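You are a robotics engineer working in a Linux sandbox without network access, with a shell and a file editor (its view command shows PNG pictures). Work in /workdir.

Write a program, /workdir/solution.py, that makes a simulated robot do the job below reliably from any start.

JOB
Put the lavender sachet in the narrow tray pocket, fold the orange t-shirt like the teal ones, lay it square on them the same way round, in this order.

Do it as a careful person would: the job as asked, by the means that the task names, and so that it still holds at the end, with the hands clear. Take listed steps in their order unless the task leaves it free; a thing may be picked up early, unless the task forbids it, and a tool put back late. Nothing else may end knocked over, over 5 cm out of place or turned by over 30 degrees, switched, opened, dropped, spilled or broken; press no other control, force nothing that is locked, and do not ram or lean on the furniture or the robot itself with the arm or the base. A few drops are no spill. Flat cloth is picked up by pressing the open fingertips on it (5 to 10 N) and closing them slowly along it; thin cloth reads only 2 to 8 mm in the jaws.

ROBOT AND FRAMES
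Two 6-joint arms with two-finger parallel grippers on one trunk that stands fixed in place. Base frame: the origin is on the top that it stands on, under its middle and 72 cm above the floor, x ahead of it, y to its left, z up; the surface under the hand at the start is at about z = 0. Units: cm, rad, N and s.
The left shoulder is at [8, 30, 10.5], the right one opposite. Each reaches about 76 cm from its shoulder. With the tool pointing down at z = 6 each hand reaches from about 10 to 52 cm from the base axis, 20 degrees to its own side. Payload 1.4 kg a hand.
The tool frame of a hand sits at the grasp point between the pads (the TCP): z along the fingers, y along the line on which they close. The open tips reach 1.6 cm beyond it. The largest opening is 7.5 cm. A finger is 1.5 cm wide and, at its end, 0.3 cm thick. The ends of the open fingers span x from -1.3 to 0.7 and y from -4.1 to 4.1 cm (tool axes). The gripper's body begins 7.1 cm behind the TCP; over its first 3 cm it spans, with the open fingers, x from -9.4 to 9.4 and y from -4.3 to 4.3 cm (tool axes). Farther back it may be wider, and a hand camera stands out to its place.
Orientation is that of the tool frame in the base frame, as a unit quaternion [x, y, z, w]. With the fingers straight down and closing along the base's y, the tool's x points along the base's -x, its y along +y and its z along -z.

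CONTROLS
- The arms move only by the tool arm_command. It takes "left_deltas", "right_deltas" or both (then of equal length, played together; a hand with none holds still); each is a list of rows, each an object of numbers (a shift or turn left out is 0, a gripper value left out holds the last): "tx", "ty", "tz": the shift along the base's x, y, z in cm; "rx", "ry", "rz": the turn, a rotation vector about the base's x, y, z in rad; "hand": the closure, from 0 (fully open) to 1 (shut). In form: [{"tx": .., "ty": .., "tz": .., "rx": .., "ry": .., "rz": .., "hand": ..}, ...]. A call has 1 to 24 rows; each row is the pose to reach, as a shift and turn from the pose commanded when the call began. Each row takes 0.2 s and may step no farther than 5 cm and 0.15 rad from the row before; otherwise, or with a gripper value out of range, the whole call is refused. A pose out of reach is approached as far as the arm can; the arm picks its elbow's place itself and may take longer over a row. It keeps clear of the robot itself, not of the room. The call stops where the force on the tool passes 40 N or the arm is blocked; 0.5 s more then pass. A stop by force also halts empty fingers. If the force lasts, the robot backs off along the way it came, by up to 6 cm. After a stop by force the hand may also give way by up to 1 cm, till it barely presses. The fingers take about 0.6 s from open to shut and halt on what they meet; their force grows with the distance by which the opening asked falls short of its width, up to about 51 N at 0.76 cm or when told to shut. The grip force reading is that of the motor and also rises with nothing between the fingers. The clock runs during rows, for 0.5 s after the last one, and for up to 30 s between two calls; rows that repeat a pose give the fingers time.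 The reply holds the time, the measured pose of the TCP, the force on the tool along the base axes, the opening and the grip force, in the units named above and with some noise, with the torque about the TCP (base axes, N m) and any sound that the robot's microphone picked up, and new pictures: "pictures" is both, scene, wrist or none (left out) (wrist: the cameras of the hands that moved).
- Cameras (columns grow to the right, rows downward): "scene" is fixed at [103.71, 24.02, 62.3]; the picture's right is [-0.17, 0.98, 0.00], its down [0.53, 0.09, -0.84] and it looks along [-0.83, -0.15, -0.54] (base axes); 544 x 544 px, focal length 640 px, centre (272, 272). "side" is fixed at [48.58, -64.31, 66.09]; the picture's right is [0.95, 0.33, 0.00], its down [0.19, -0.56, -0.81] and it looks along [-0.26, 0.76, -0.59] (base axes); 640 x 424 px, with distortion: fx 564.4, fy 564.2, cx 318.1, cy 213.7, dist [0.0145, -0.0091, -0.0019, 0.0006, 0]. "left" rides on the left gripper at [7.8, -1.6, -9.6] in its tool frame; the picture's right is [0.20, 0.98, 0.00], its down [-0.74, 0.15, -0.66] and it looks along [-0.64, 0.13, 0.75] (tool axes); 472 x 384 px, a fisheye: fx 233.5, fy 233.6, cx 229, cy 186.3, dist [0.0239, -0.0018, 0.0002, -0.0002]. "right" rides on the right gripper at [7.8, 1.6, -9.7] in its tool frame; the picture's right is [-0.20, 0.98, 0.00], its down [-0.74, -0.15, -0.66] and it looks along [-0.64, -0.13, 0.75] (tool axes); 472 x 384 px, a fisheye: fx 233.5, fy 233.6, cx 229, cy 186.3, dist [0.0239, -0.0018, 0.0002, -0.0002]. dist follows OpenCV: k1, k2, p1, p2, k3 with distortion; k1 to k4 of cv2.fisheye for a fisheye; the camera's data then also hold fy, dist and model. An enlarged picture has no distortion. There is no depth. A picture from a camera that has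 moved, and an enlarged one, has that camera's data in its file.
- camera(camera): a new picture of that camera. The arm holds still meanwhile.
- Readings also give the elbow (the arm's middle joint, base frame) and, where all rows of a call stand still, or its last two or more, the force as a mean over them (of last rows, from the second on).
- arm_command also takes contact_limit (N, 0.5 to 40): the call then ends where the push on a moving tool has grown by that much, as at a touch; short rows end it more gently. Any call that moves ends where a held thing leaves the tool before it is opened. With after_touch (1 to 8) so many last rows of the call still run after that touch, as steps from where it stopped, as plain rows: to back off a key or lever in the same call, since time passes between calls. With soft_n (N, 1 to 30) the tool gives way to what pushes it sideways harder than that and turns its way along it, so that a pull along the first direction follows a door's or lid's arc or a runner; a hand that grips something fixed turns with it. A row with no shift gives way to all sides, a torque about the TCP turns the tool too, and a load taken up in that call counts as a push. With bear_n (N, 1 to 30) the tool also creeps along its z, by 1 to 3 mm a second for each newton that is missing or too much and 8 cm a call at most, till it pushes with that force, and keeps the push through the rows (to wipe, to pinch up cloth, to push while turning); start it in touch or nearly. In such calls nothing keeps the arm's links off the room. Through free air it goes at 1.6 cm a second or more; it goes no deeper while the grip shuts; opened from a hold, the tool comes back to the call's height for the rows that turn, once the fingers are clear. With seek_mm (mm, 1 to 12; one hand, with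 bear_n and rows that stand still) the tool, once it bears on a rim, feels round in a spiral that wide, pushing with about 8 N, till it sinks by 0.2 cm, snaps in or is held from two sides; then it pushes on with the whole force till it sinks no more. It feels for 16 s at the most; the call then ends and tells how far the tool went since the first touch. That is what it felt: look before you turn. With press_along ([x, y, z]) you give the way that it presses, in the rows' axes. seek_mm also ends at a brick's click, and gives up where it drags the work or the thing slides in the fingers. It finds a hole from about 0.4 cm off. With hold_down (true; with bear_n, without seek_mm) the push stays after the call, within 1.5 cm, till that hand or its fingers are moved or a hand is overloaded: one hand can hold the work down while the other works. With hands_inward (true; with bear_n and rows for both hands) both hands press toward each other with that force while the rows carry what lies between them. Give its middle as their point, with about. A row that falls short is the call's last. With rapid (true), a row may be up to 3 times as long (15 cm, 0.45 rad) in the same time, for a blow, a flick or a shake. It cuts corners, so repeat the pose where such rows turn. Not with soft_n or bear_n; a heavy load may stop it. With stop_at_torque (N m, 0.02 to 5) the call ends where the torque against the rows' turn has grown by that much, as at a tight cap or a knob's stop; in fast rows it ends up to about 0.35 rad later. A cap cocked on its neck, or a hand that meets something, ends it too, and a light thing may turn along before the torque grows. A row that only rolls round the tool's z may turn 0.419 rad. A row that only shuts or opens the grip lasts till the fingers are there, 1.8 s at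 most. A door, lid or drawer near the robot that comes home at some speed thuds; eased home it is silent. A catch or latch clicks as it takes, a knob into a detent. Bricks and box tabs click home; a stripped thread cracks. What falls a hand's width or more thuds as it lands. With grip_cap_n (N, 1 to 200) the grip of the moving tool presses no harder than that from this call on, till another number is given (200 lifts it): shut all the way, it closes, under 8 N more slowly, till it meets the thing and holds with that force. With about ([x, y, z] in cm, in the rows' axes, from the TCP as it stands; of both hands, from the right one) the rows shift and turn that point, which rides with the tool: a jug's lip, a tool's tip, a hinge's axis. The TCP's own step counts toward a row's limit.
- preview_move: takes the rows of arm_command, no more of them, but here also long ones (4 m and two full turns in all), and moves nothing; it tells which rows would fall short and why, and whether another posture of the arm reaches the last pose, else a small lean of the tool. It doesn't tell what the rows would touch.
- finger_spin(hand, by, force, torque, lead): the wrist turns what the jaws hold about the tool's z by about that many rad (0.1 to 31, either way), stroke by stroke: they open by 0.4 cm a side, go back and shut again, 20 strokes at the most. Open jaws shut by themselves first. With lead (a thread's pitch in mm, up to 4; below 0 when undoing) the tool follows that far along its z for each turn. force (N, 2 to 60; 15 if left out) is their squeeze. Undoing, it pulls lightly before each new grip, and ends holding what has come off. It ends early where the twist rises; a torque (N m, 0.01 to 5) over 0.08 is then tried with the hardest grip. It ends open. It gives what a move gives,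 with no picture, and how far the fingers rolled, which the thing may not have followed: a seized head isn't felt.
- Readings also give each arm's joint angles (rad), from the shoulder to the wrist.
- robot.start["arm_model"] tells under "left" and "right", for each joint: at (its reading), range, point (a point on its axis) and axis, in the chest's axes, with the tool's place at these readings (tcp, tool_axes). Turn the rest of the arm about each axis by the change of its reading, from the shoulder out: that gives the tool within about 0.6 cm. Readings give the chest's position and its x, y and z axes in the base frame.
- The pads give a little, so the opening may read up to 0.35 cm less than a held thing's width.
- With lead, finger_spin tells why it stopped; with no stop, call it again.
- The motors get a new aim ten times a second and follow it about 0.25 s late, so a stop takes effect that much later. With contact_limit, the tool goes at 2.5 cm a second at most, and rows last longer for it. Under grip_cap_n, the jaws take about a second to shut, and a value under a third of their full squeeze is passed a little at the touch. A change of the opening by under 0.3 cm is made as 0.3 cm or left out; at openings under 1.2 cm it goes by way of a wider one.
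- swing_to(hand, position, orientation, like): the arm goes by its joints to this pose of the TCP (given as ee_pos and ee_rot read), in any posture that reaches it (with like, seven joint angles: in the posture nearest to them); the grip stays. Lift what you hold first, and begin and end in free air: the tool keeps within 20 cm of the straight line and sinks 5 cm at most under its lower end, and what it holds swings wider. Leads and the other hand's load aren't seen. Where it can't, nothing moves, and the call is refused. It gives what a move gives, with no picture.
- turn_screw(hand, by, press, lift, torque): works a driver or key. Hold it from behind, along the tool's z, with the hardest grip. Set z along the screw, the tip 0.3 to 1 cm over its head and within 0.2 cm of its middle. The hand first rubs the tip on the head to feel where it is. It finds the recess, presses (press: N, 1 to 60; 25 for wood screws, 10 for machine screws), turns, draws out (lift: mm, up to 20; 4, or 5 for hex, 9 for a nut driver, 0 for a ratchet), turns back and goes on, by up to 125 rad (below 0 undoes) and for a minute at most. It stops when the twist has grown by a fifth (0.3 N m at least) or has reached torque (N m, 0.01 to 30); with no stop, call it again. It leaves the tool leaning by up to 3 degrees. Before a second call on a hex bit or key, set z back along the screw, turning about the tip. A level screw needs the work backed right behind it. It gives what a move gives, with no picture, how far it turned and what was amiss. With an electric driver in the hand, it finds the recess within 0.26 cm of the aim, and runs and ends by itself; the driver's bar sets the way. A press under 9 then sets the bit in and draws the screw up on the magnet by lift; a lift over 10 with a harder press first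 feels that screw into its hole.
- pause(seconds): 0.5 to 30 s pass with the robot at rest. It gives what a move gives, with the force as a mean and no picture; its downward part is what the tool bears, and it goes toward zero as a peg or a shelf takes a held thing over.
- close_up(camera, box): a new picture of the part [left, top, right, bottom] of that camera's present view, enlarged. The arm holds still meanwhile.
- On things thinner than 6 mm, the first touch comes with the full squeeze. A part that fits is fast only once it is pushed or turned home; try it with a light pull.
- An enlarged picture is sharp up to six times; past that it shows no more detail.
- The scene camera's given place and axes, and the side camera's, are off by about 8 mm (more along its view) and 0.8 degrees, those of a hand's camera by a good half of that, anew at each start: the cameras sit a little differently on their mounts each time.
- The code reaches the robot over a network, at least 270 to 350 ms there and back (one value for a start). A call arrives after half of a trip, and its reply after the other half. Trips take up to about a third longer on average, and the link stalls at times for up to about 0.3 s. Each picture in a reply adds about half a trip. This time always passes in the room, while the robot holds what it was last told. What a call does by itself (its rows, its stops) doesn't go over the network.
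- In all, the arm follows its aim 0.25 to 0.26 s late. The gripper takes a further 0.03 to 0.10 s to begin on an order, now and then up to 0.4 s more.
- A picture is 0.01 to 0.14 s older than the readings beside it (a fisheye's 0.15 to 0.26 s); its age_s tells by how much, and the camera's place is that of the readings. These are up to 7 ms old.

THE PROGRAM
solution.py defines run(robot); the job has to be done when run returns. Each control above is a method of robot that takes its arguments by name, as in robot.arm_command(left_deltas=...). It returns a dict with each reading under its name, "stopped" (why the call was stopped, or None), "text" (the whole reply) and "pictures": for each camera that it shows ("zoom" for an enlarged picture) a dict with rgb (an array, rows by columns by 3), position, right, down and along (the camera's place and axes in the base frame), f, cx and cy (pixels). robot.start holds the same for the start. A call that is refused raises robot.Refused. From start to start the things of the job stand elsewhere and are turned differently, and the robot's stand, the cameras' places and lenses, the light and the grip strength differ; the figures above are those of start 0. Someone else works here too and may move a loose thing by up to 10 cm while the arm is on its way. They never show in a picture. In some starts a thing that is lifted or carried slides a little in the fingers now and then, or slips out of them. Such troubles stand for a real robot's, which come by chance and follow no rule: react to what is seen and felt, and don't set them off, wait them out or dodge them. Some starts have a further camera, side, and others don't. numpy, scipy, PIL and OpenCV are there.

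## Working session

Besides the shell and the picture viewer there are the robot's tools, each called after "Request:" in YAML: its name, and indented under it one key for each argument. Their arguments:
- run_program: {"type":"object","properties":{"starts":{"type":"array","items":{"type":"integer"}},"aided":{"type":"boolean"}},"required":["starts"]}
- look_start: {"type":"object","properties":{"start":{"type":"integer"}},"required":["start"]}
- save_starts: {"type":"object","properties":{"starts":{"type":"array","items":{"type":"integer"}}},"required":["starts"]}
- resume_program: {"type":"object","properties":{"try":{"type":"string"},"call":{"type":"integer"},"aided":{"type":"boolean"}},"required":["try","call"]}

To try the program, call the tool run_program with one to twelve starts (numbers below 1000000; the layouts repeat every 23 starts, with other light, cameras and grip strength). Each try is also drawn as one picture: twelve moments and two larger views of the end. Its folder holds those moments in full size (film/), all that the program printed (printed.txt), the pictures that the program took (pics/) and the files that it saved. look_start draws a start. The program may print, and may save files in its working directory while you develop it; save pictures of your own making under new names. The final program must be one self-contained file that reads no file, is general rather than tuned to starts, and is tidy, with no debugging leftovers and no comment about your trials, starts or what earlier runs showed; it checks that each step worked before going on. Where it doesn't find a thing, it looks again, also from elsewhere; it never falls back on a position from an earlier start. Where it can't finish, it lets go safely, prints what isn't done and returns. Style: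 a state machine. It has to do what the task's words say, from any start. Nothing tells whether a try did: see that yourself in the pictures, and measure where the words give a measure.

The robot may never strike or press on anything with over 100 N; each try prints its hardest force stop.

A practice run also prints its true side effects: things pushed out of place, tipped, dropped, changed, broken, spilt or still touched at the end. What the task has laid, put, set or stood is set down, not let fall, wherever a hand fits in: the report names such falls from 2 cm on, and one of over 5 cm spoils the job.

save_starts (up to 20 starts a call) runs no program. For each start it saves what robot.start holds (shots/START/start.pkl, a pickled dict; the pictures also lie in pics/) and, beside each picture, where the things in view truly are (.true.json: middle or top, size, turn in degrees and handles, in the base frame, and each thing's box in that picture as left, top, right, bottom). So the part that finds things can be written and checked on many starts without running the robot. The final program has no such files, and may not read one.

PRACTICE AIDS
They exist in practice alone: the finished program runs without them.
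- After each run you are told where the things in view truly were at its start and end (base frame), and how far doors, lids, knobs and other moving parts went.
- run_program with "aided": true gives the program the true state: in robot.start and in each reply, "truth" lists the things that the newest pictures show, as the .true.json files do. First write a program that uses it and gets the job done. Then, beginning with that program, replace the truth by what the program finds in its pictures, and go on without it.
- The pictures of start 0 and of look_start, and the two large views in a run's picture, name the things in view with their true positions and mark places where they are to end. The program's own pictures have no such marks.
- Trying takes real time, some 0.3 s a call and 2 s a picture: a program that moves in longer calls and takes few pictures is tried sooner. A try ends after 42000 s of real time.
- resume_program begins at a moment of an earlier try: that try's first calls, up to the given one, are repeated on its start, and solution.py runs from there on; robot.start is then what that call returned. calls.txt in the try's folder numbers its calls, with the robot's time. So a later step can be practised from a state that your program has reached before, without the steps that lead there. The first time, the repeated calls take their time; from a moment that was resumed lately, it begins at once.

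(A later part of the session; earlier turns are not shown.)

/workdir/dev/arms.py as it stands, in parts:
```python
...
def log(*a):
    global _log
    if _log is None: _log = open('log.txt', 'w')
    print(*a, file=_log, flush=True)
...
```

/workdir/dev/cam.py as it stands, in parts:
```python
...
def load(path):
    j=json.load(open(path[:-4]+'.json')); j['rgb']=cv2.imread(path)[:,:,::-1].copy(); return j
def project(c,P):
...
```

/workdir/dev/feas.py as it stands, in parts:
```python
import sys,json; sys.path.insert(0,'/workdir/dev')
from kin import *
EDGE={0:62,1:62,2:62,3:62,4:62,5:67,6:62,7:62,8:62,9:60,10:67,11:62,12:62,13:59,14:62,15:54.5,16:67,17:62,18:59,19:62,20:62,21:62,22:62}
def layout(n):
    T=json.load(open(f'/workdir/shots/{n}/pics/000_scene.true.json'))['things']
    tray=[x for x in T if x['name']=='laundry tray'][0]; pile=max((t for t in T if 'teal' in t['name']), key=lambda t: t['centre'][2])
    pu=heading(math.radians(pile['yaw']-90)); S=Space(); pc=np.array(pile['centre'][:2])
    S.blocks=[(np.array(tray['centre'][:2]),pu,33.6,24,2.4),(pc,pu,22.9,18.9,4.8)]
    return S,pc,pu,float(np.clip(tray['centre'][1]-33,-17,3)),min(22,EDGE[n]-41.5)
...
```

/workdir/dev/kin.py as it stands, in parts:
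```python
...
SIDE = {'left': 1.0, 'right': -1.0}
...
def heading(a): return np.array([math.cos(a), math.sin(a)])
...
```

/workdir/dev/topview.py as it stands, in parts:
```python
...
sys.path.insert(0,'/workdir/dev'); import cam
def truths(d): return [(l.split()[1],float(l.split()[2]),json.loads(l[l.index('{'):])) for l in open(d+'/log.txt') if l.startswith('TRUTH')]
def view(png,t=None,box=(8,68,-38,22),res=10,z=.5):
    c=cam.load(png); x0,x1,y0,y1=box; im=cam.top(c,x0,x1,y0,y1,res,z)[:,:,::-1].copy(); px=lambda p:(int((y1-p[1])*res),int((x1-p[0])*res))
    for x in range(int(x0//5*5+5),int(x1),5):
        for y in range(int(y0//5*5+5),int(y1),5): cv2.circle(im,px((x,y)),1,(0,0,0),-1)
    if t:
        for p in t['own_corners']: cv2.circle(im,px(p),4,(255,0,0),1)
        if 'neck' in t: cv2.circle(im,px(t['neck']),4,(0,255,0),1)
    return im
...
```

```bash
cd /workdir && cat > dev/camerr.py <<'E'
import sys,json,numpy as np,cv2,pickle
sys.path.insert(0,'dev'); import cam
from scipy.optimize import least_squares
from scipy.spatial.transform import Rotation as Rot
def corners(t):
    a=np.radians(t['yaw']); R=np.array([[np.cos(a),-np.sin(a),0],[np.sin(a),np.cos(a),0],[0,0,1]])
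    return np.array(t['centre'])+(np.mgrid[-1:2:2,-1:2:2,-1:2:2].reshape(3,-1).T*np.array(t['size'])/2)@R.T
def moved(c,v,piv,d=0):
    R=Rot.from_rotvec(v).as_matrix(); o=dict(c); o['position']=piv+R@(np.array(c['position'])-piv)+d
    for k in('right','down','along'): o[k]=R@np.array(c[k])
    return o
for n in range(23):
    c=json.load(open(f'shots/{n}/pics/000_left.json')); T=[t for t in json.load(open(f'shots/{n}/pics/000_left.true.json'))['things'] if 'box' in t and 'size' in t and t['centre'][2]>0]
    st=pickle.load(open(f'shots/{n}/start.pkl','rb')); piv=np.array(st['left_ee_pos'])
    def res(x):
        k=moved(c,x[:3],piv,x[3:]); out=[]
        for t in T:
            uv=cam.project(k,corners(t)); out+=list(np.r_[uv.min(0),uv.max(0)]-t['box'])
        return np.r_[out,x[3:]*1.5]
    r=least_squares(res,np.zeros(6)); print(n,len(T),'rms0',np.std(res(np.zeros(6))).round(1),'rms',np.std(r.fun).round(1),'rot',np.degrees(r.x[:3]).round(1),'shift',r.x[3:].round(2))
E
python dev/camerr.py
```

```text
0 3 rms0 35.6 rms 23.7 rot [ 11.6 -24.4  28.6] shift [-6.56 -7.21 -3.12]
1 3 rms0 27.2 rms 14.5 rot [ 13.  -19.1  15.6] shift [-5.27 -6.   -1.75]
2 4 rms0 55.6 rms 53.9 rot [-3.9 -2.9 -1. ] shift [-0.56 -0.69  0.45]
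3 3 rms0 38.9 rms 13.1 rot [  4.5 -25.9   1. ] shift [-10.51  -1.16  -1.46]
4 3 rms0 34.8 rms 16.4 rot [  3.9 -30.1   3.2] shift [-11.34  -1.49  -1.93]
5 3 rms0 38.2 rms 15.0 rot [  4.8 -21.8  -1.6] shift [-7.39 -0.63 -2.38]
6 3 rms0 40.2 rms 17.3 rot [  8.3 -31.4   0.4] shift [-11.81  -1.32  -2.43]
7 4 rms0 59.2 rms 57.0 rot [-4.7 -4.9 -2. ] shift [-0.01 -0.02  0.01]
8 3 rms0 32.5 rms 14.5 rot [  5.3 -27.7   3.9] shift [-11.62  -1.44  -1.44]
9 4 rms0 47.6 rms 44.0 rot [ 0.4 -4.9  0.8] shift [-2.4  -1.46  1.14]
10 3 rms0 36.3 rms 16.8 rot [  4.8 -24.1   1.8] shift [-8.27 -1.04 -2.12]
11 3 rms0 36.9 rms 26.2 rot [ 12.3 -24.4  27.4] shift [-8.49 -7.33 -2.97]
12 4 rms0 31.1 rms 21.0 rot [-12.7  23.3   2.7] shift [ 6.21  2.51 -0.46]
13 4 rms0 54.0 rms 37.9 rot [-9.8 27.   1.9] shift [6.25 1.78 0.57]
14 3 rms0 27.6 rms 16.0 rot [ 14.5 -20.   16.9] shift [-6.27 -6.35 -1.97]
15 4 rms0 31.1 rms 16.0 rot [ 9.4 -3.7  4. ] shift [-3.9  -2.28  3.19]
16 3 rms0 31.8 rms 11.4 rot [  3.6 -13.1  -5.4] shift [-2.26  0.16 -2.11]
17 4 rms0 45.2 rms 34.6 rot [-6.1 16.5 -0.1] shift [4.62 0.65 3.86]
18 3 rms0 48.1 rms 27.4 rot [-16.5  51.4  -1. ] shift [  5.47  -1.5  -12.13]
19 4 rms0 33.3 rms 26.7 rot [-1.2  7.9  0.1] shift [1.34 0.   3.05]
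20 4 rms0 40.8 rms 30.3 rot [-9.8 21.7 -0.3] shift [5.62 1.89 1.5 ]
21 4 rms0 48.8 rms 45.4 rot [-0.3 -4.2 -0.1] shift [-2.14 -1.99  0.67]
22 4 rms0 54.6 rms 47.1 rot [-47.1  60.3  -8.1] shift [  5.43  -2.91 -17.68]
```

```bash
cd /workdir && cat > /tmp/t.py <<'E'
import sys,glob,numpy as np,cv2
sys.path.insert(0,'dev'); import cam
rows=[]
for n in [0,2,3,8,12,14,15,20]:
    z=sorted(glob.glob(f'runs/013_start{n}/pics/*_zoom.png'))[2]; k=int(z.split('/')[-1][:3])-1
    r=[]
    for f in (z,f'runs/013_start{n}/pics/{k:03d}_left.png',f'runs/013_start{n}/pics/{k:03d}_right.png'):
        im=cam.top(cam.load(f),8,66,-32,28,4,.4); x=cv2.GaussianBlur(im.astype(np.float32),(0,0),.8)+12
        lab=cv2.cvtColor(cv2.GaussianBlur(im,(0,0),.8).astype(np.float32)/255,cv2.COLOR_RGB2Lab)
        a=np.log(x[...,0]/x[...,1]); b=np.log(x[...,0]/x[...,2])
        g=lambda v,lo,hi: cv2.applyColorMap(np.clip((v-lo)/(hi-lo)*255,0,255).astype(np.uint8),cv2.COLORMAP_JET)
        r+=[im[:,:,::-1],g(lab[...,1],-5,40),g(a,0,.7)]
    rows.append(np.hstack(r))
cv2.imwrite('/tmp/a.png',cv2.resize(np.vstack(rows),None,fx=.9,fy=.9,interpolation=cv2.INTER_AREA))
E
python /tmp/t.py
```

```text
(no output)
```

View /tmp/a.png

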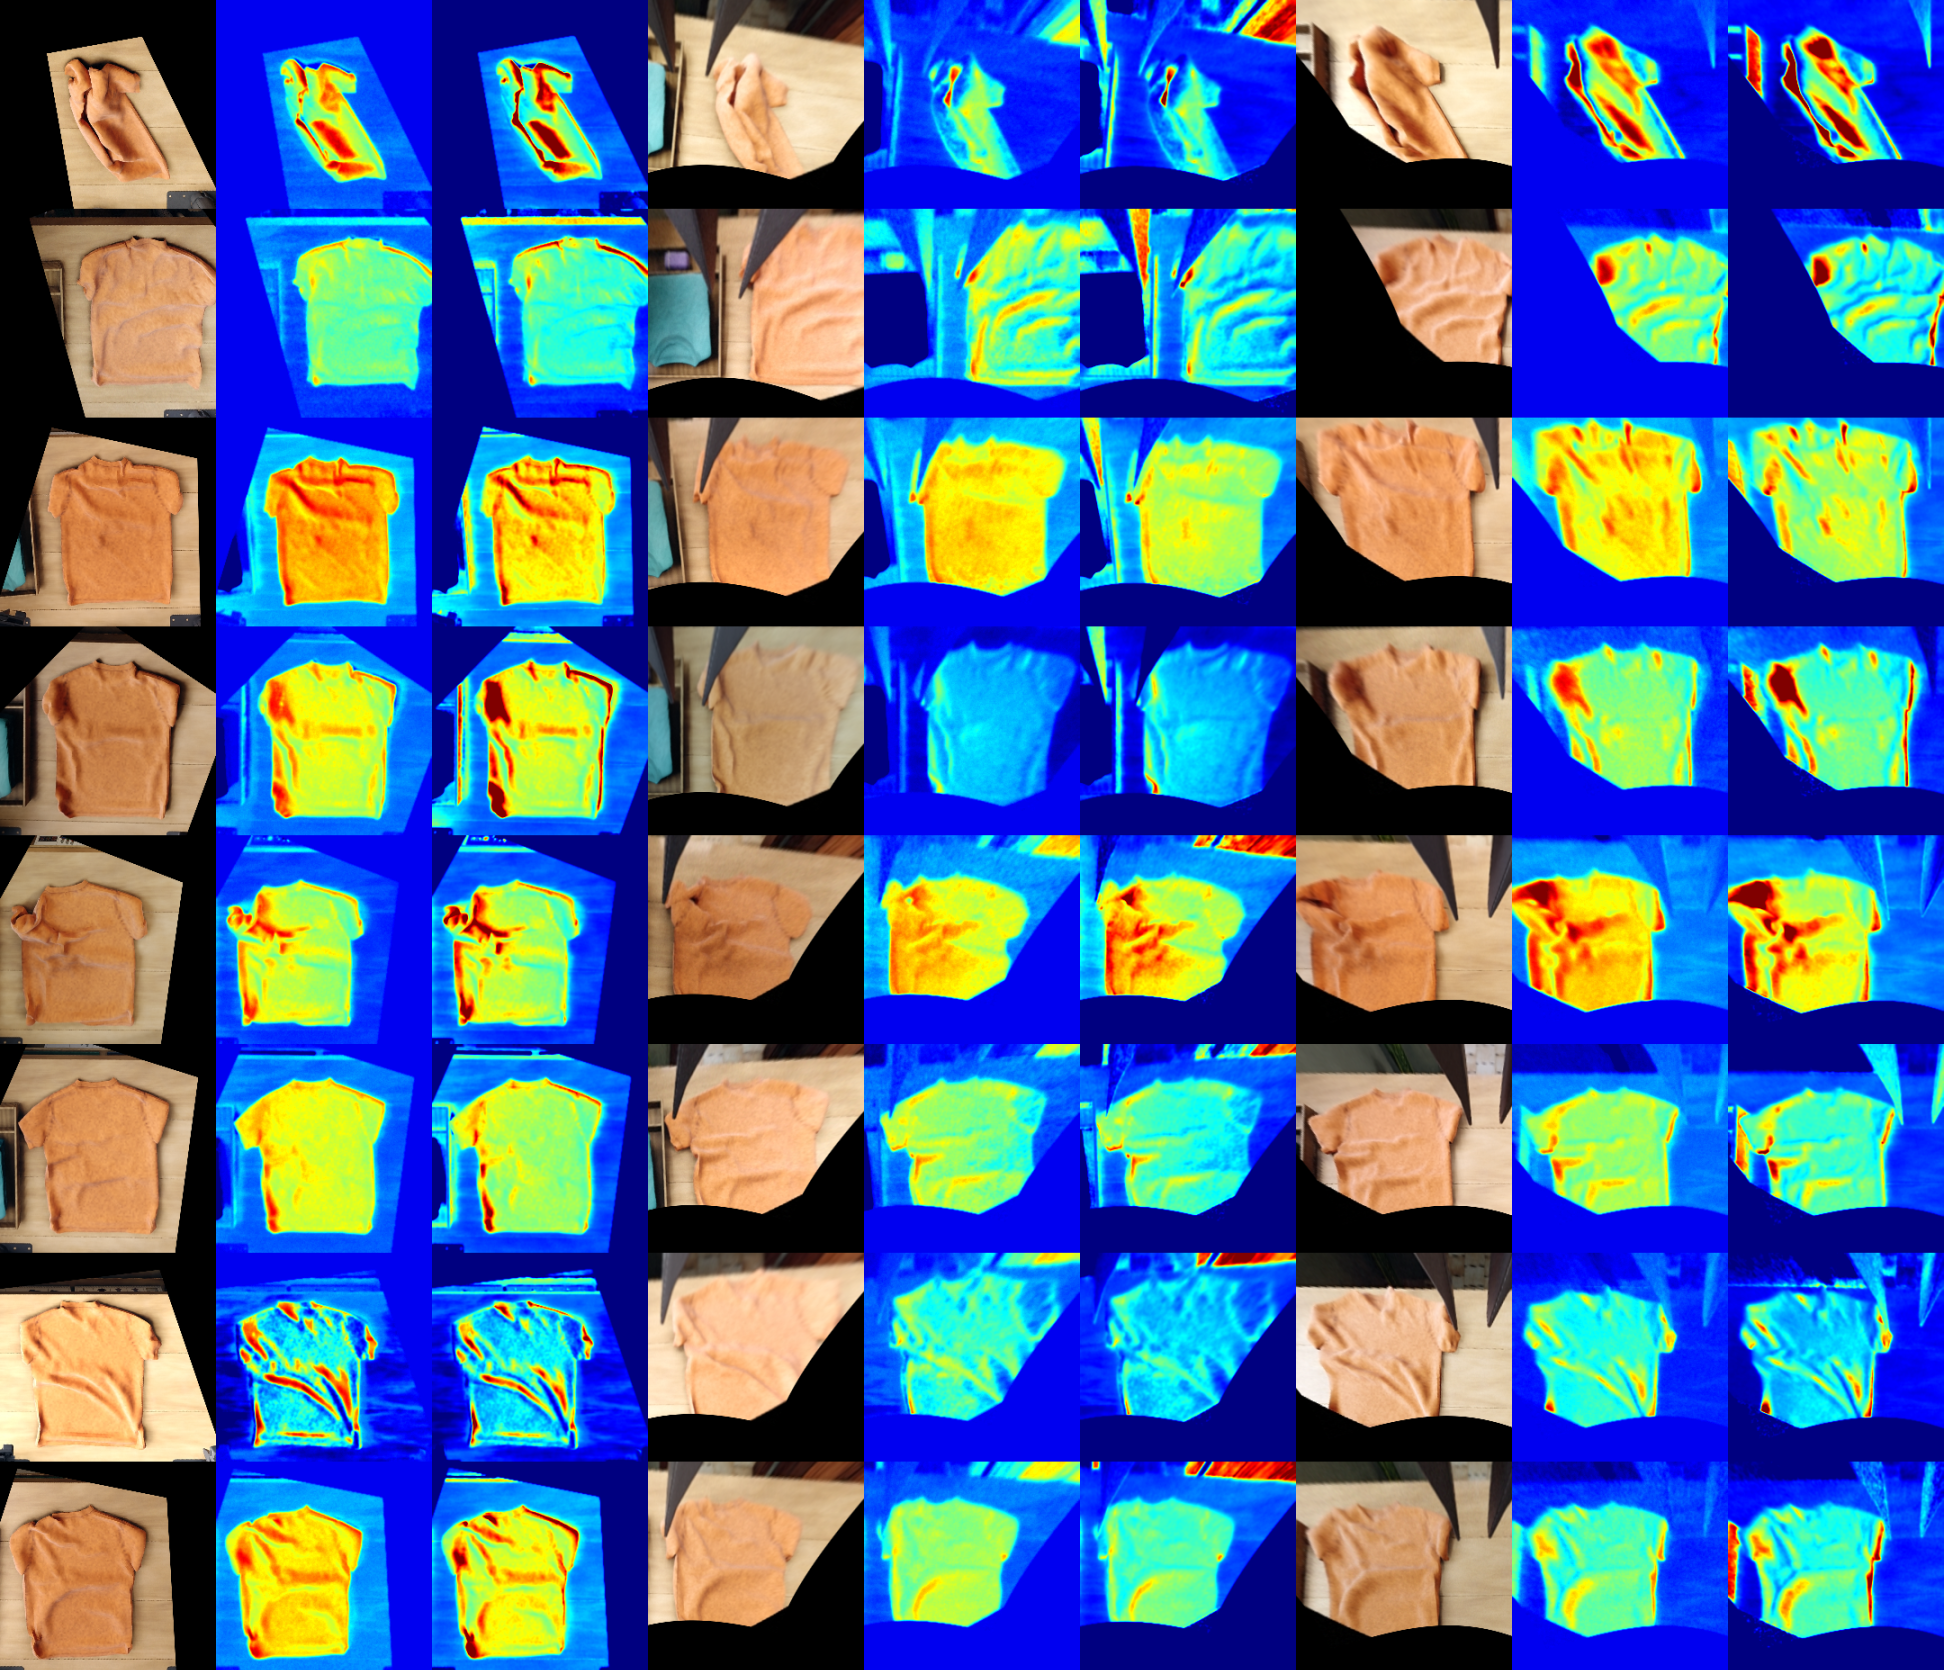

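```bash
cd /workdir && cat > dev/see.py <<'E'

def project(picture, points):
    """Pixels of base-frame points; points behind the camera land outside the picture."""
    d = np.asarray(points, np.float32) - np.float32(picture['position'])
    x, y, z = (d @ np.float32(picture[axis]) for axis in ('right', 'down', 'along'))
    if picture.get('model') == 'fisheye':
        r, k = np.hypot(x, y), picture['dist']
        t = np.arctan2(r, z)
        scale = t * (1 + k[0] * t ** 2 + k[1] * t ** 4) / np.maximum(r, 1e-6)
    else:
        scale = 1 / np.maximum(z, 1e-3)
    return np.stack([picture['cx'] + picture['f'] * scale * x, picture['cy'] + picture['f'] * scale * y], -1)

def largest(mask):
    n, labels, stats, _ = cv2.connectedComponentsWithStats(mask.astype(np.uint8))
    return labels == 1 + stats[1:, cv2.CC_STAT_AREA].argmax() if n > 1 else np.zeros(mask.shape, bool)

def disc(radius): return cv2.getStructuringElement(cv2.MORPH_ELLIPSE, (2 * radius + 1,) * 2)
def opened(mask, radius): return cv2.morphologyEx(mask.astype(np.uint8), cv2.MORPH_OPEN, disc(radius)) > 0
def grown(mask, radius): return cv2.dilate(mask.astype(np.uint8), disc(radius)) > 0

class View:
    """A picture redrawn on a level plane at height z, within `reach` of `centre`."""
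    SCALE = 5
    def __init__(self, picture, centre, reach, z=0.3):
        self.picture, self.z, self.origin = picture, z, np.asarray(centre[:2], float) - reach
        n = int(2 * reach * self.SCALE)
        self.xy = self.origin + np.moveaxis(np.mgrid[:n, :n], 0, -1) / self.SCALE
        uv = project(picture, np.dstack([self.xy, np.full((n, n), z)])).astype(np.float32)
        h, w = picture['rgb'].shape[:2]
        self.seen = (uv > 1).all(-1) & (uv[..., 0] < w - 2) & (uv[..., 1] < h - 2)
        if picture.get('model') == 'fisheye':
            self.seen &= np.hypot(uv[..., 0] - picture['cx'], uv[..., 1] - picture['cy']) < 245
        smooth = cv2.GaussianBlur(np.ascontiguousarray(picture['rgb']).astype(np.float32) / 255, (0, 0), 0.7)
        self.rgb = cv2.remap(smooth, uv[..., 0], uv[..., 1], cv2.INTER_LINEAR)
        self.light, self.red, self.yellow = np.moveaxis(cv2.cvtColor(self.rgb, cv2.COLOR_RGB2Lab), -1, 0)
    def cloth(self, free):
        """Mask of the orange shirt; `free` tells which places are open table."""
        warm = self.seen & (self.yellow > 7) & (self.light > 25) & (self.red > -9)
        sample = warm & free(self.xy)
        if sample.sum() < 500: return np.zeros_like(warm)
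        bright = np.percentile(self.light[sample], 70)
        sample &= self.light > 0.7 * bright
        tone = cv2.GaussianBlur(self.red + 0.2 * self.yellow, (0, 0), 0.8)
        values = tone[sample]
        wood, orange = np.percentile(values, [15, 97])
        for _ in range(6):
            limit = wood + 0.45 * (orange - wood)
            wood, orange = np.median(values[values <= limit]), np.percentile(values[values > limit], 40)
        self.contrast = (wood, orange)
        if orange - wood < 5: return np.zeros_like(warm)
        mask = warm & (tone > limit) & (self.light > np.where(free(self.xy), 0.3, 0.7) * bright)
        return ndimage.binary_fill_holes(largest(opened(mask, 2)))
E
sed -i 's/^from scipy.spatial.transform import Rotation as Rot/from scipy import ndimage\nfrom scipy.spatial.transform import Rotation as Rot/' dev/kin.py
cat > dev/vt.py <<'E'
"""helpers for offline vision tests"""
import sys,glob,json,re
sys.path.insert(0,'/workdir/dev'); import cam
from feas import EDGE
exec(open('/workdir/dev/kin.py').read()); exec(open('/workdir/dev/see.py').read())
def things(n): return json.load(open(f'/workdir/shots/{n%23}/pics/000_scene.true.json'))['things']
def freefn(n):
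    t=[x for x in things(n) if x['name']=='laundry tray'][0]; c=np.array(t['centre'][:2]); u=heading(math.radians(t['yaw']-90)); a=np.array([-u[1],u[0]])
    return lambda xy:(xy[...,0]>9)&(xy[...,0]<EDGE[n%23]-1.5)&((xy-c)@a<-13)&(xy[...,1]>c[1]-85)
def pic(f):
    c=cam.load(f)
    for k in('position','right','down','along'): c[k]=np.array(c[k])
    return c
def draw(v,mask=None,pts=(),text='',size=None):
    im=(np.clip(v.rgb,0,1)*255).astype(np.uint8)[:,:,::-1].copy(); im[~v.seen]//=3
    if mask is not None: cv2.drawContours(im,cv2.findContours(mask.astype(np.uint8),cv2.RETR_LIST,cv2.CHAIN_APPROX_NONE)[0],-1,(255,0,0),1)
    for p,col in pts:
        q=((np.asarray(p)[:2]-v.origin)*v.SCALE).round().astype(int); cv2.circle(im,(int(q[1]),int(q[0])),3,col,-1)
    im=im[::-1,::-1].copy()
    if size: im=cv2.resize(im,(size,size),interpolation=cv2.INTER_AREA)
    cv2.putText(im,text,(2,11),0,.4,(0,0,0),3); cv2.putText(im,text,(2,11),0,.4,(255,255,255),1); return im
def grid(ims,cols,out='/tmp/a.png'):
    ims=list(ims)+[ims[0]*0]*(-len(ims)%cols); cv2.imwrite(out,np.vstack([np.hstack(ims[i:i+cols]) for i in range(0,len(ims),cols)]))
def tip(c,h):
    """fingertip from a wrist picture's camera data"""
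    s=SIDE[h]; C=np.array([[.2*s,.98,0],[-.74,.15*s,-.66],[-.64,.13*s,.75]]); R=np.array([c['right'],c['down'],c['along']]).T@C
    return c['position']+R@[-7.8,1.6*s,11.25],R
def truths(d): return {l.split()[1]:json.loads(l[l.index('{'):]) for l in open(d+'/log.txt') if l.startswith('TRUTH')}
ORDER=[0,1,2,3,4,5,8,10,12,14,20,15]
E
cat > /tmp/t.py <<'E'
exec(open('/workdir/dev/vt.py').read())
ims=[]
for n in ORDER:
    fs=[f for f in sorted(glob.glob(f'runs/013_start{n}/pics/*.png')) if f.endswith(('left.png','right.png')) and int(f.split('/')[-1][:3])>5]; row=[]
    for f in fs:
        c=pic(f); h='left' if 'left' in f else 'right'; p,R=tip(c,h)
        if not 5<p[2]<13 or (p[0]>44 and p[1]>-2 and int(f.split('/')[-1][:3])<12): continue
        v=View(c,p,16); m=v.cloth(freefn(n)); row.append(draw(v,m,[(p,(0,255,0))],f"{n}:{f.split('/')[-1][:5]} {np.round(getattr(v,'contrast',0))}"))
    ims+=(row+[row[0]*0]*12)[:12]
grid(ims,12)
E
python /tmp/t.py
```

```text
(no output)
```

View /tmp/a.png

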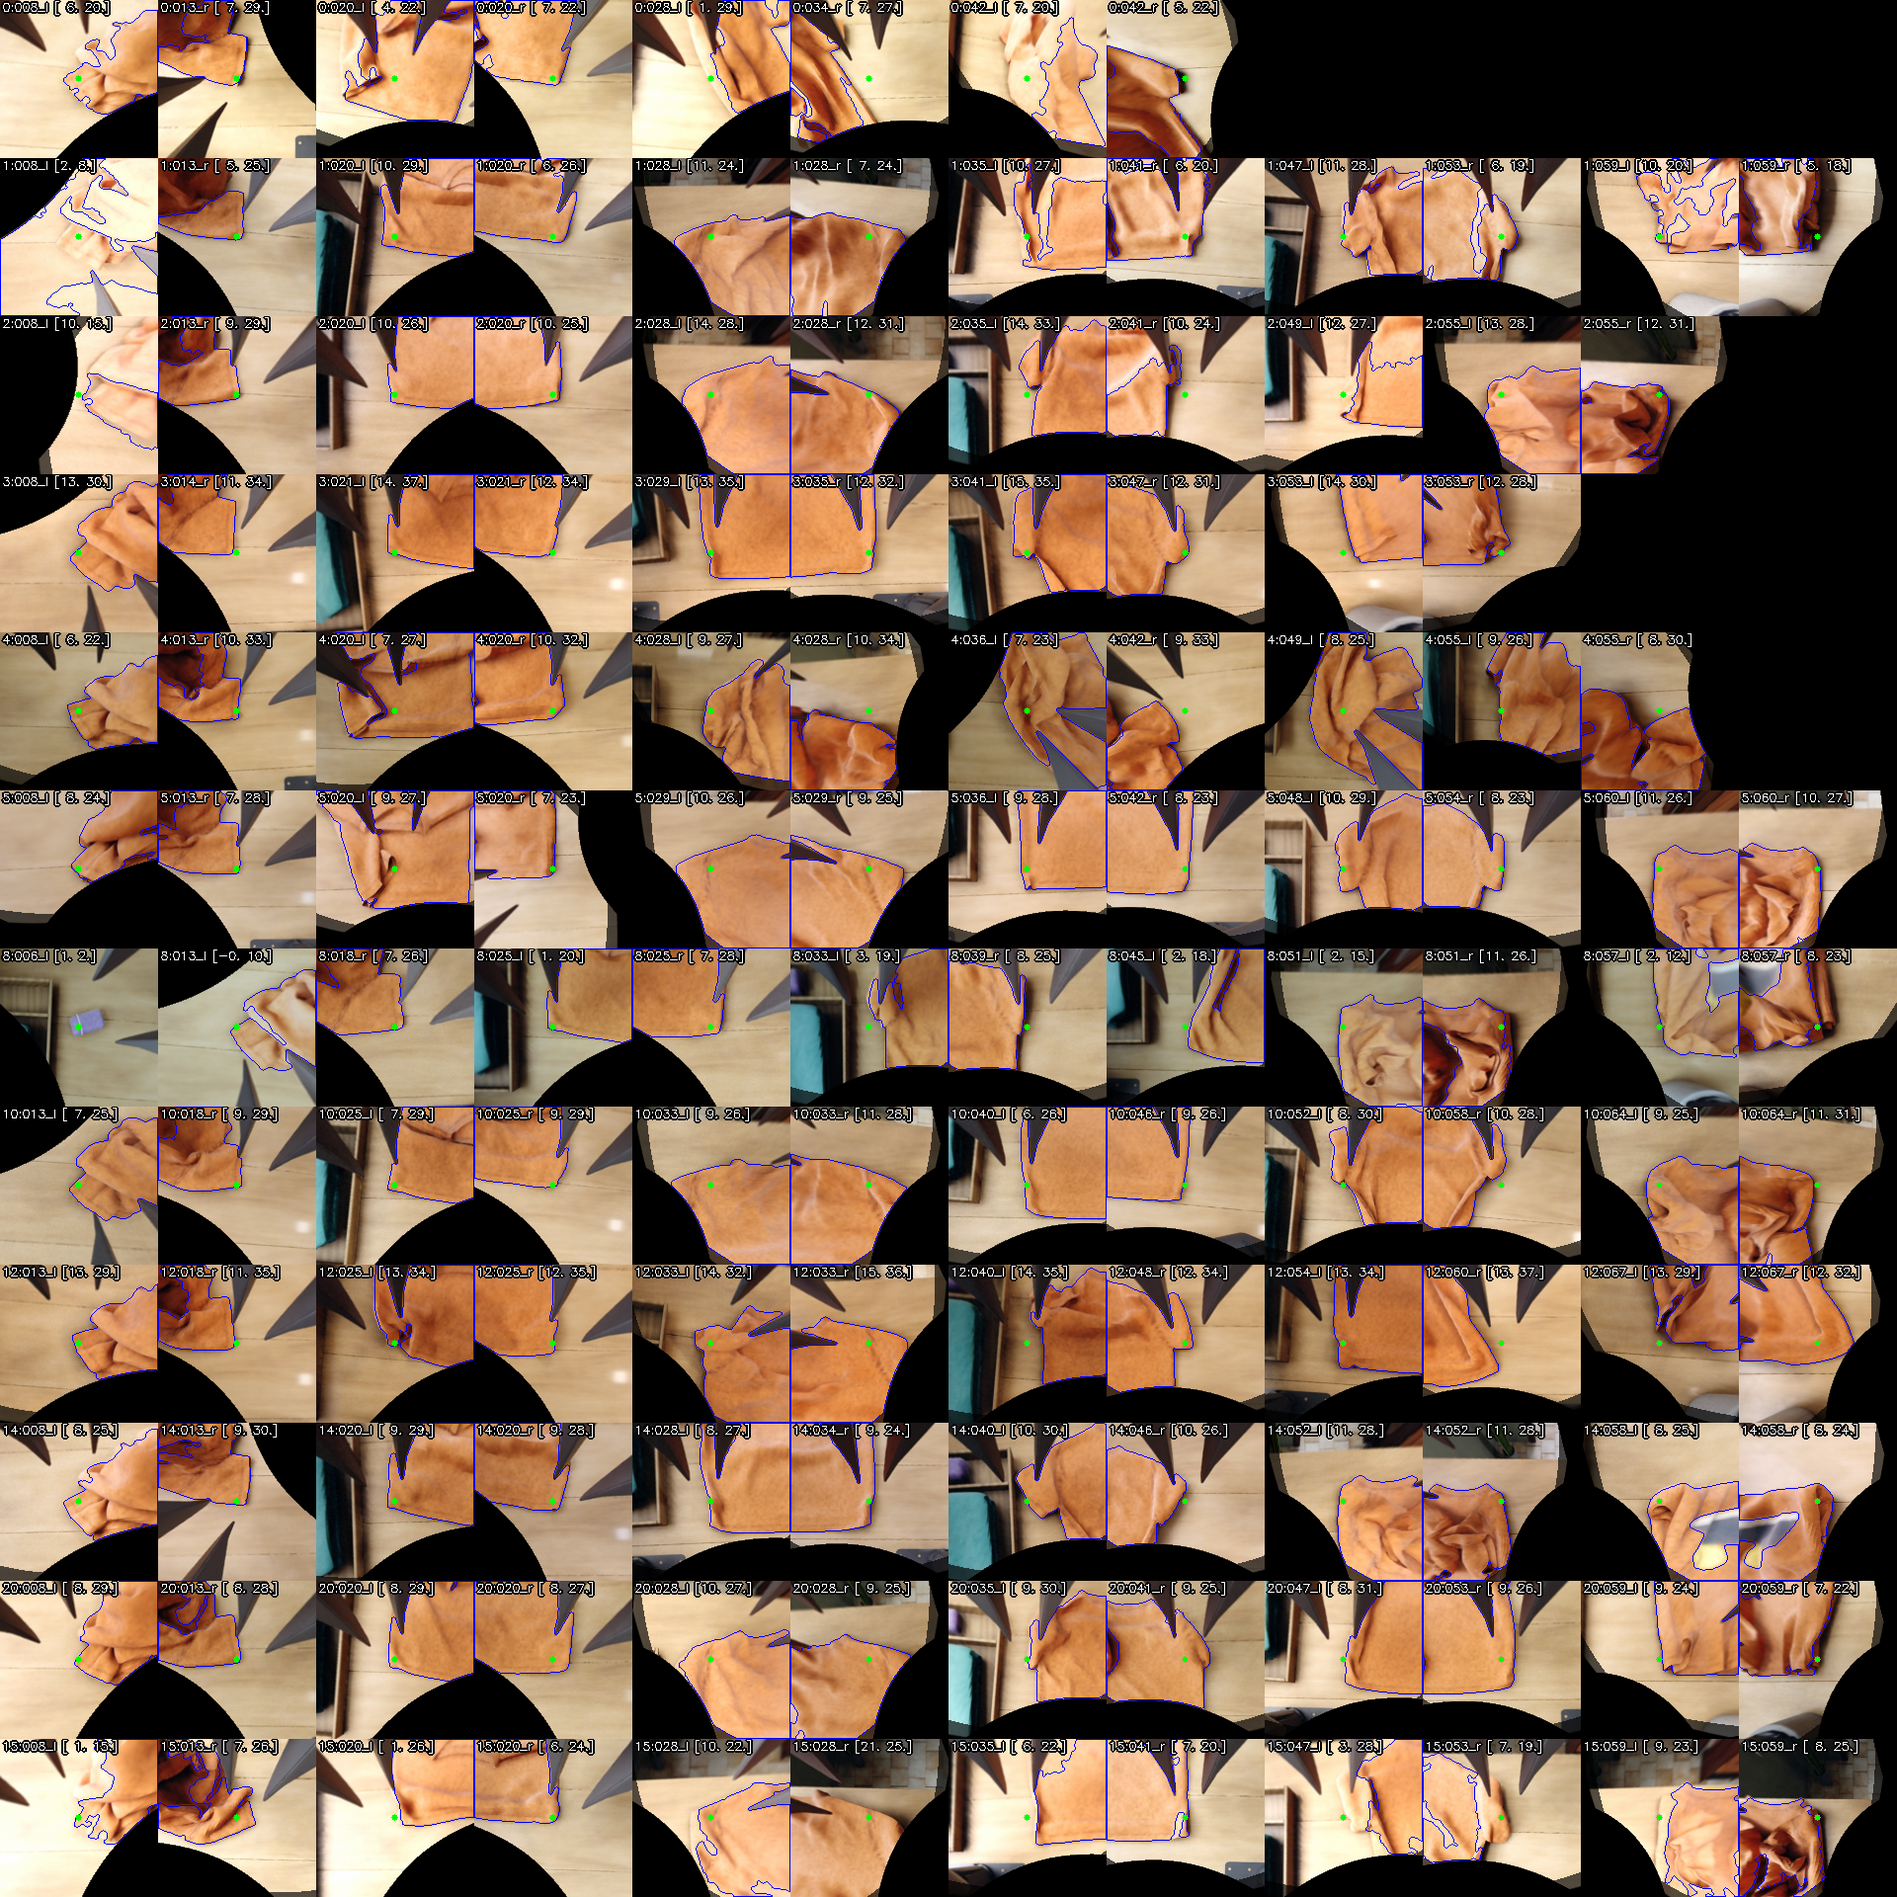

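```bash
cd /workdir && cat > /tmp/t.py <<'E'
exec(open('/workdir/dev/vt.py').read())
ims=[]
for n,f in [(0,'008_left'),(1,'008_left'),(2,'008_left'),(15,'047_left'),(15,'008_left'),(8,'013_left'),(3,'041_left'),(1,'059_left')]:
    c=pic(f'runs/013_start{n}/pics/{f}.png'); p,R=tip(c,f[4:]); v=View(c,p,14); ok=v.seen&(v.light>35)&(v.yellow>0)
    ims.append(draw(v,None,size=300,text=f'{n} {f}'))
    col=(np.clip(v.rgb[ok],0,1)*255).astype(np.uint8)[:,::-1]
    for X,Y in (((v.light[ok]-40)*4.9,(v.red[ok]+10)*6.5),((v.light[ok]-40)*4.9,v.yellow[ok]*5.5)):
        im=np.zeros((300,300,3),np.uint8); im[299-np.clip(Y,0,299).astype(int),np.clip(X,0,299).astype(int)]=col; ims.append(im)
grid(ims,6)
E
python /tmp/t.py
```

```text
(no output)
```

View /tmp/a.png

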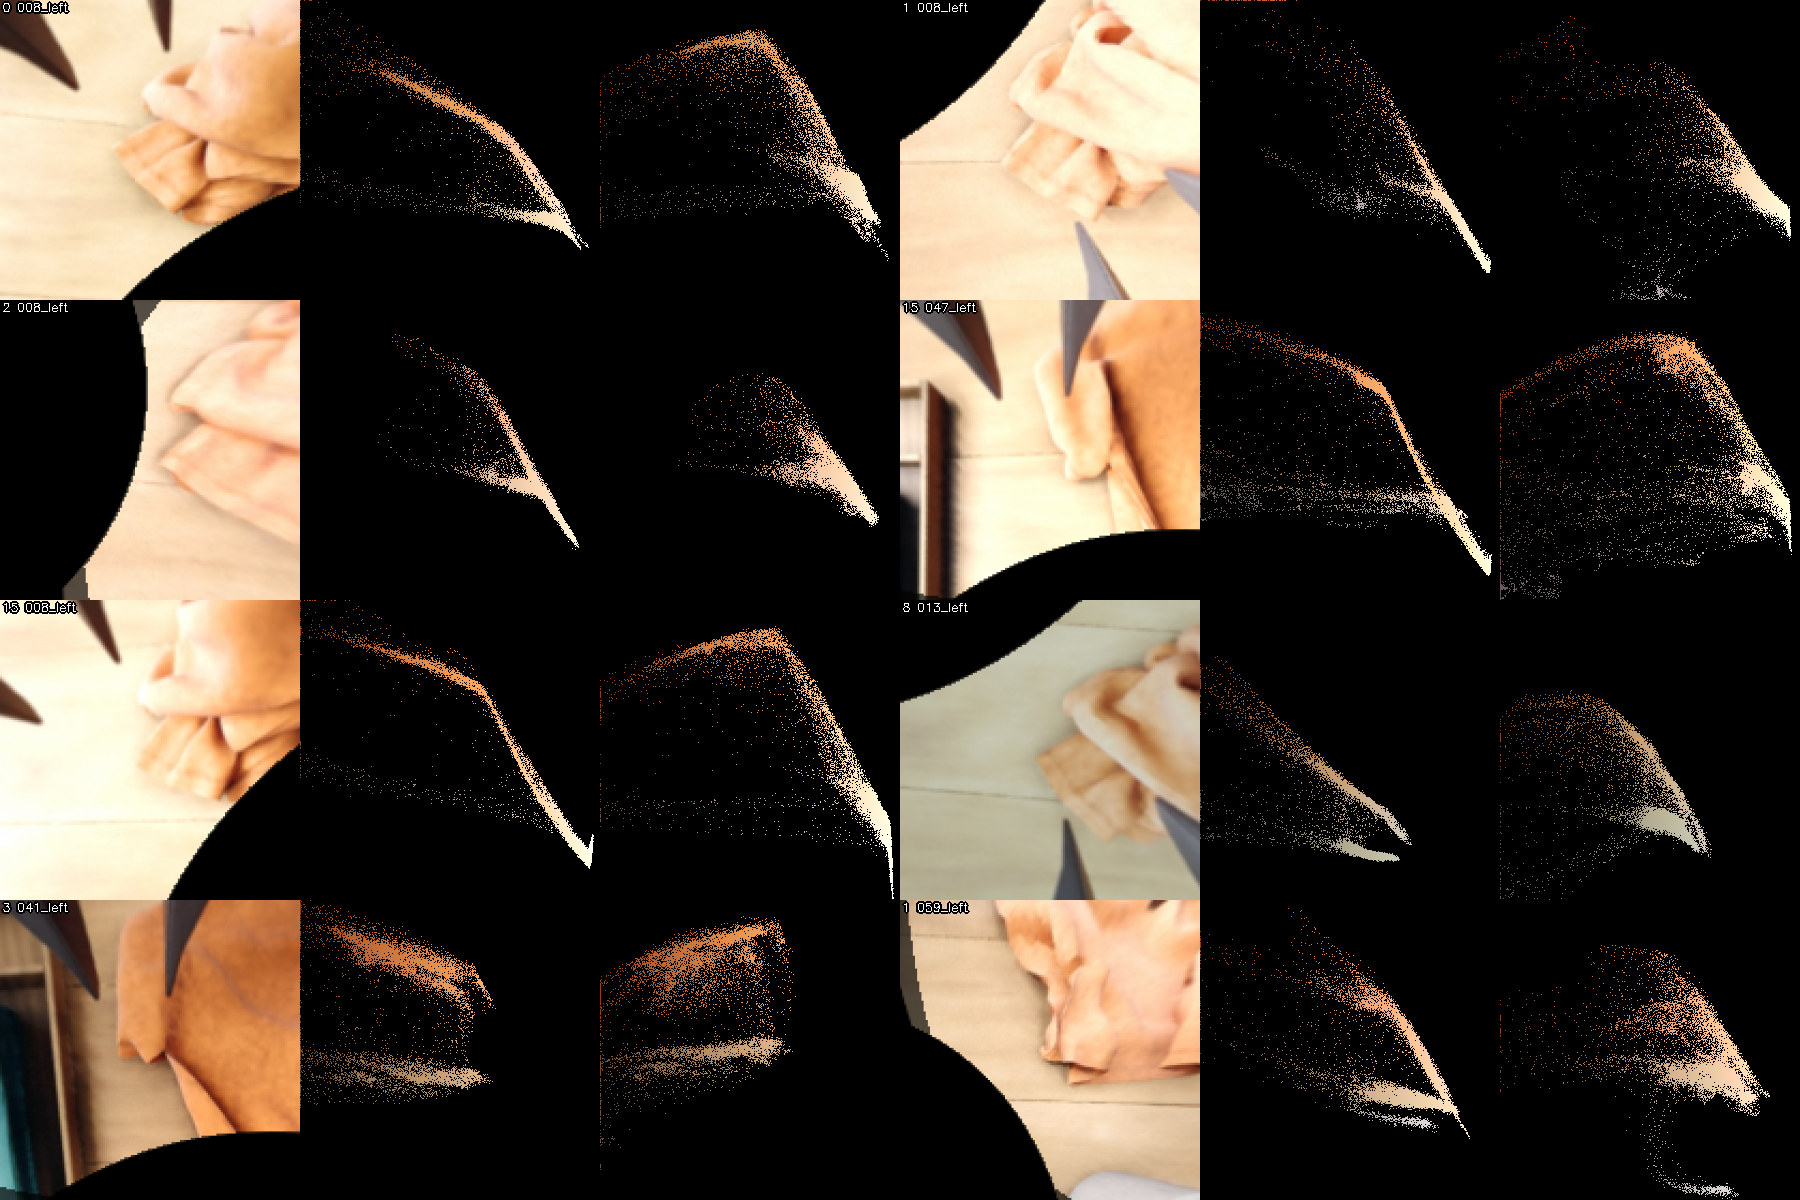

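```bash
cd /workdir && python - <<'E'
s=open('dev/see.py').read()
a=s.index("    def cloth(self, free):")
s=s[:a]+'''    def cloth(self, free):
        """Mask of the orange shirt; `free` tells which places are open table."""
        table = free(self.xy)
        warm = self.seen & (self.yellow > 6) & (self.light > 20) & (self.red > -10)
        if (warm & table).sum() < 500: return np.zeros_like(warm)
        bright = np.percentile(self.light[warm & table], 70)
        tone = cv2.GaussianBlur(self.red + 0.15 * self.yellow, (0, 0), 0.8)
        values = tone[warm & table & (self.light > 0.65 * bright)]
        wood, orange = np.percentile(values, [12, 98])
        for _ in range(6):
            limit = wood + max(0.42 * (orange - wood), 5.5)
            if (values > limit).sum() < 100: return np.zeros_like(warm)
            wood, orange = np.median(values[values <= limit]), np.median(values[values > limit])
        self.contrast = (wood, orange)
        lit = self.light > np.where(table, 0.25, 0.72) * bright
        sure = opened(warm & lit & (tone > limit), 1)
        sure &= largest(grown(sure & table, 6)) | ~table
        # Glare makes cloth and wood the same colour; there the cloth's shadow line decides.
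        glare = self.rgb[..., 0] > 0.955 * np.percentile(self.rgb[..., 0][warm], 99.8)
        doubtful = grown(sure, 2) | (warm & grown(glare, 2) & grown(sure, 18))
        markers = np.where(sure, 2, np.where(doubtful, 0, 1)).astype(np.int32)
        cv2.watershed((self.rgb * 255).astype(np.uint8), markers)
        mask = cv2.morphologyEx((markers == 2).astype(np.uint8), cv2.MORPH_CLOSE, disc(2))
        return ndimage.binary_fill_holes(largest(opened(mask, 2)))
'''
open('dev/see.py','w').write(s)
E
cat > /tmp/t.py <<'E'
exec(open('/workdir/dev/vt.py').read())
ims=[]
for n in [0,1,2,15,8,14,4]:
    fs=[f for f in sorted(glob.glob(f'runs/013_start{n}/pics/*.png')) if f.endswith(('left.png','right.png')) and int(f.split('/')[-1][:3])>5]; row=[]
    for f in fs:
        c=pic(f); h='left' if 'left' in f else 'right'; p,R=tip(c,h)
        if not 5<p[2]<13 or (p[0]>44 and p[1]>-2 and int(f.split('/')[-1][:3])<12): continue
        v=View(c,p,16); m=v.cloth(freefn(n)); row.append(draw(v,m,[(p,(0,255,0))],f"{n}:{f.split('/')[-1][:5]} {np.round(getattr(v,'contrast',0))}"))
    ims+=(row+[row[0]*0]*12)[:12]
grid(ims,12)
E
time python /tmp/t.py
```

```text
real	0m2.418s
user	0m2.362s
sys	0m0.266s
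```

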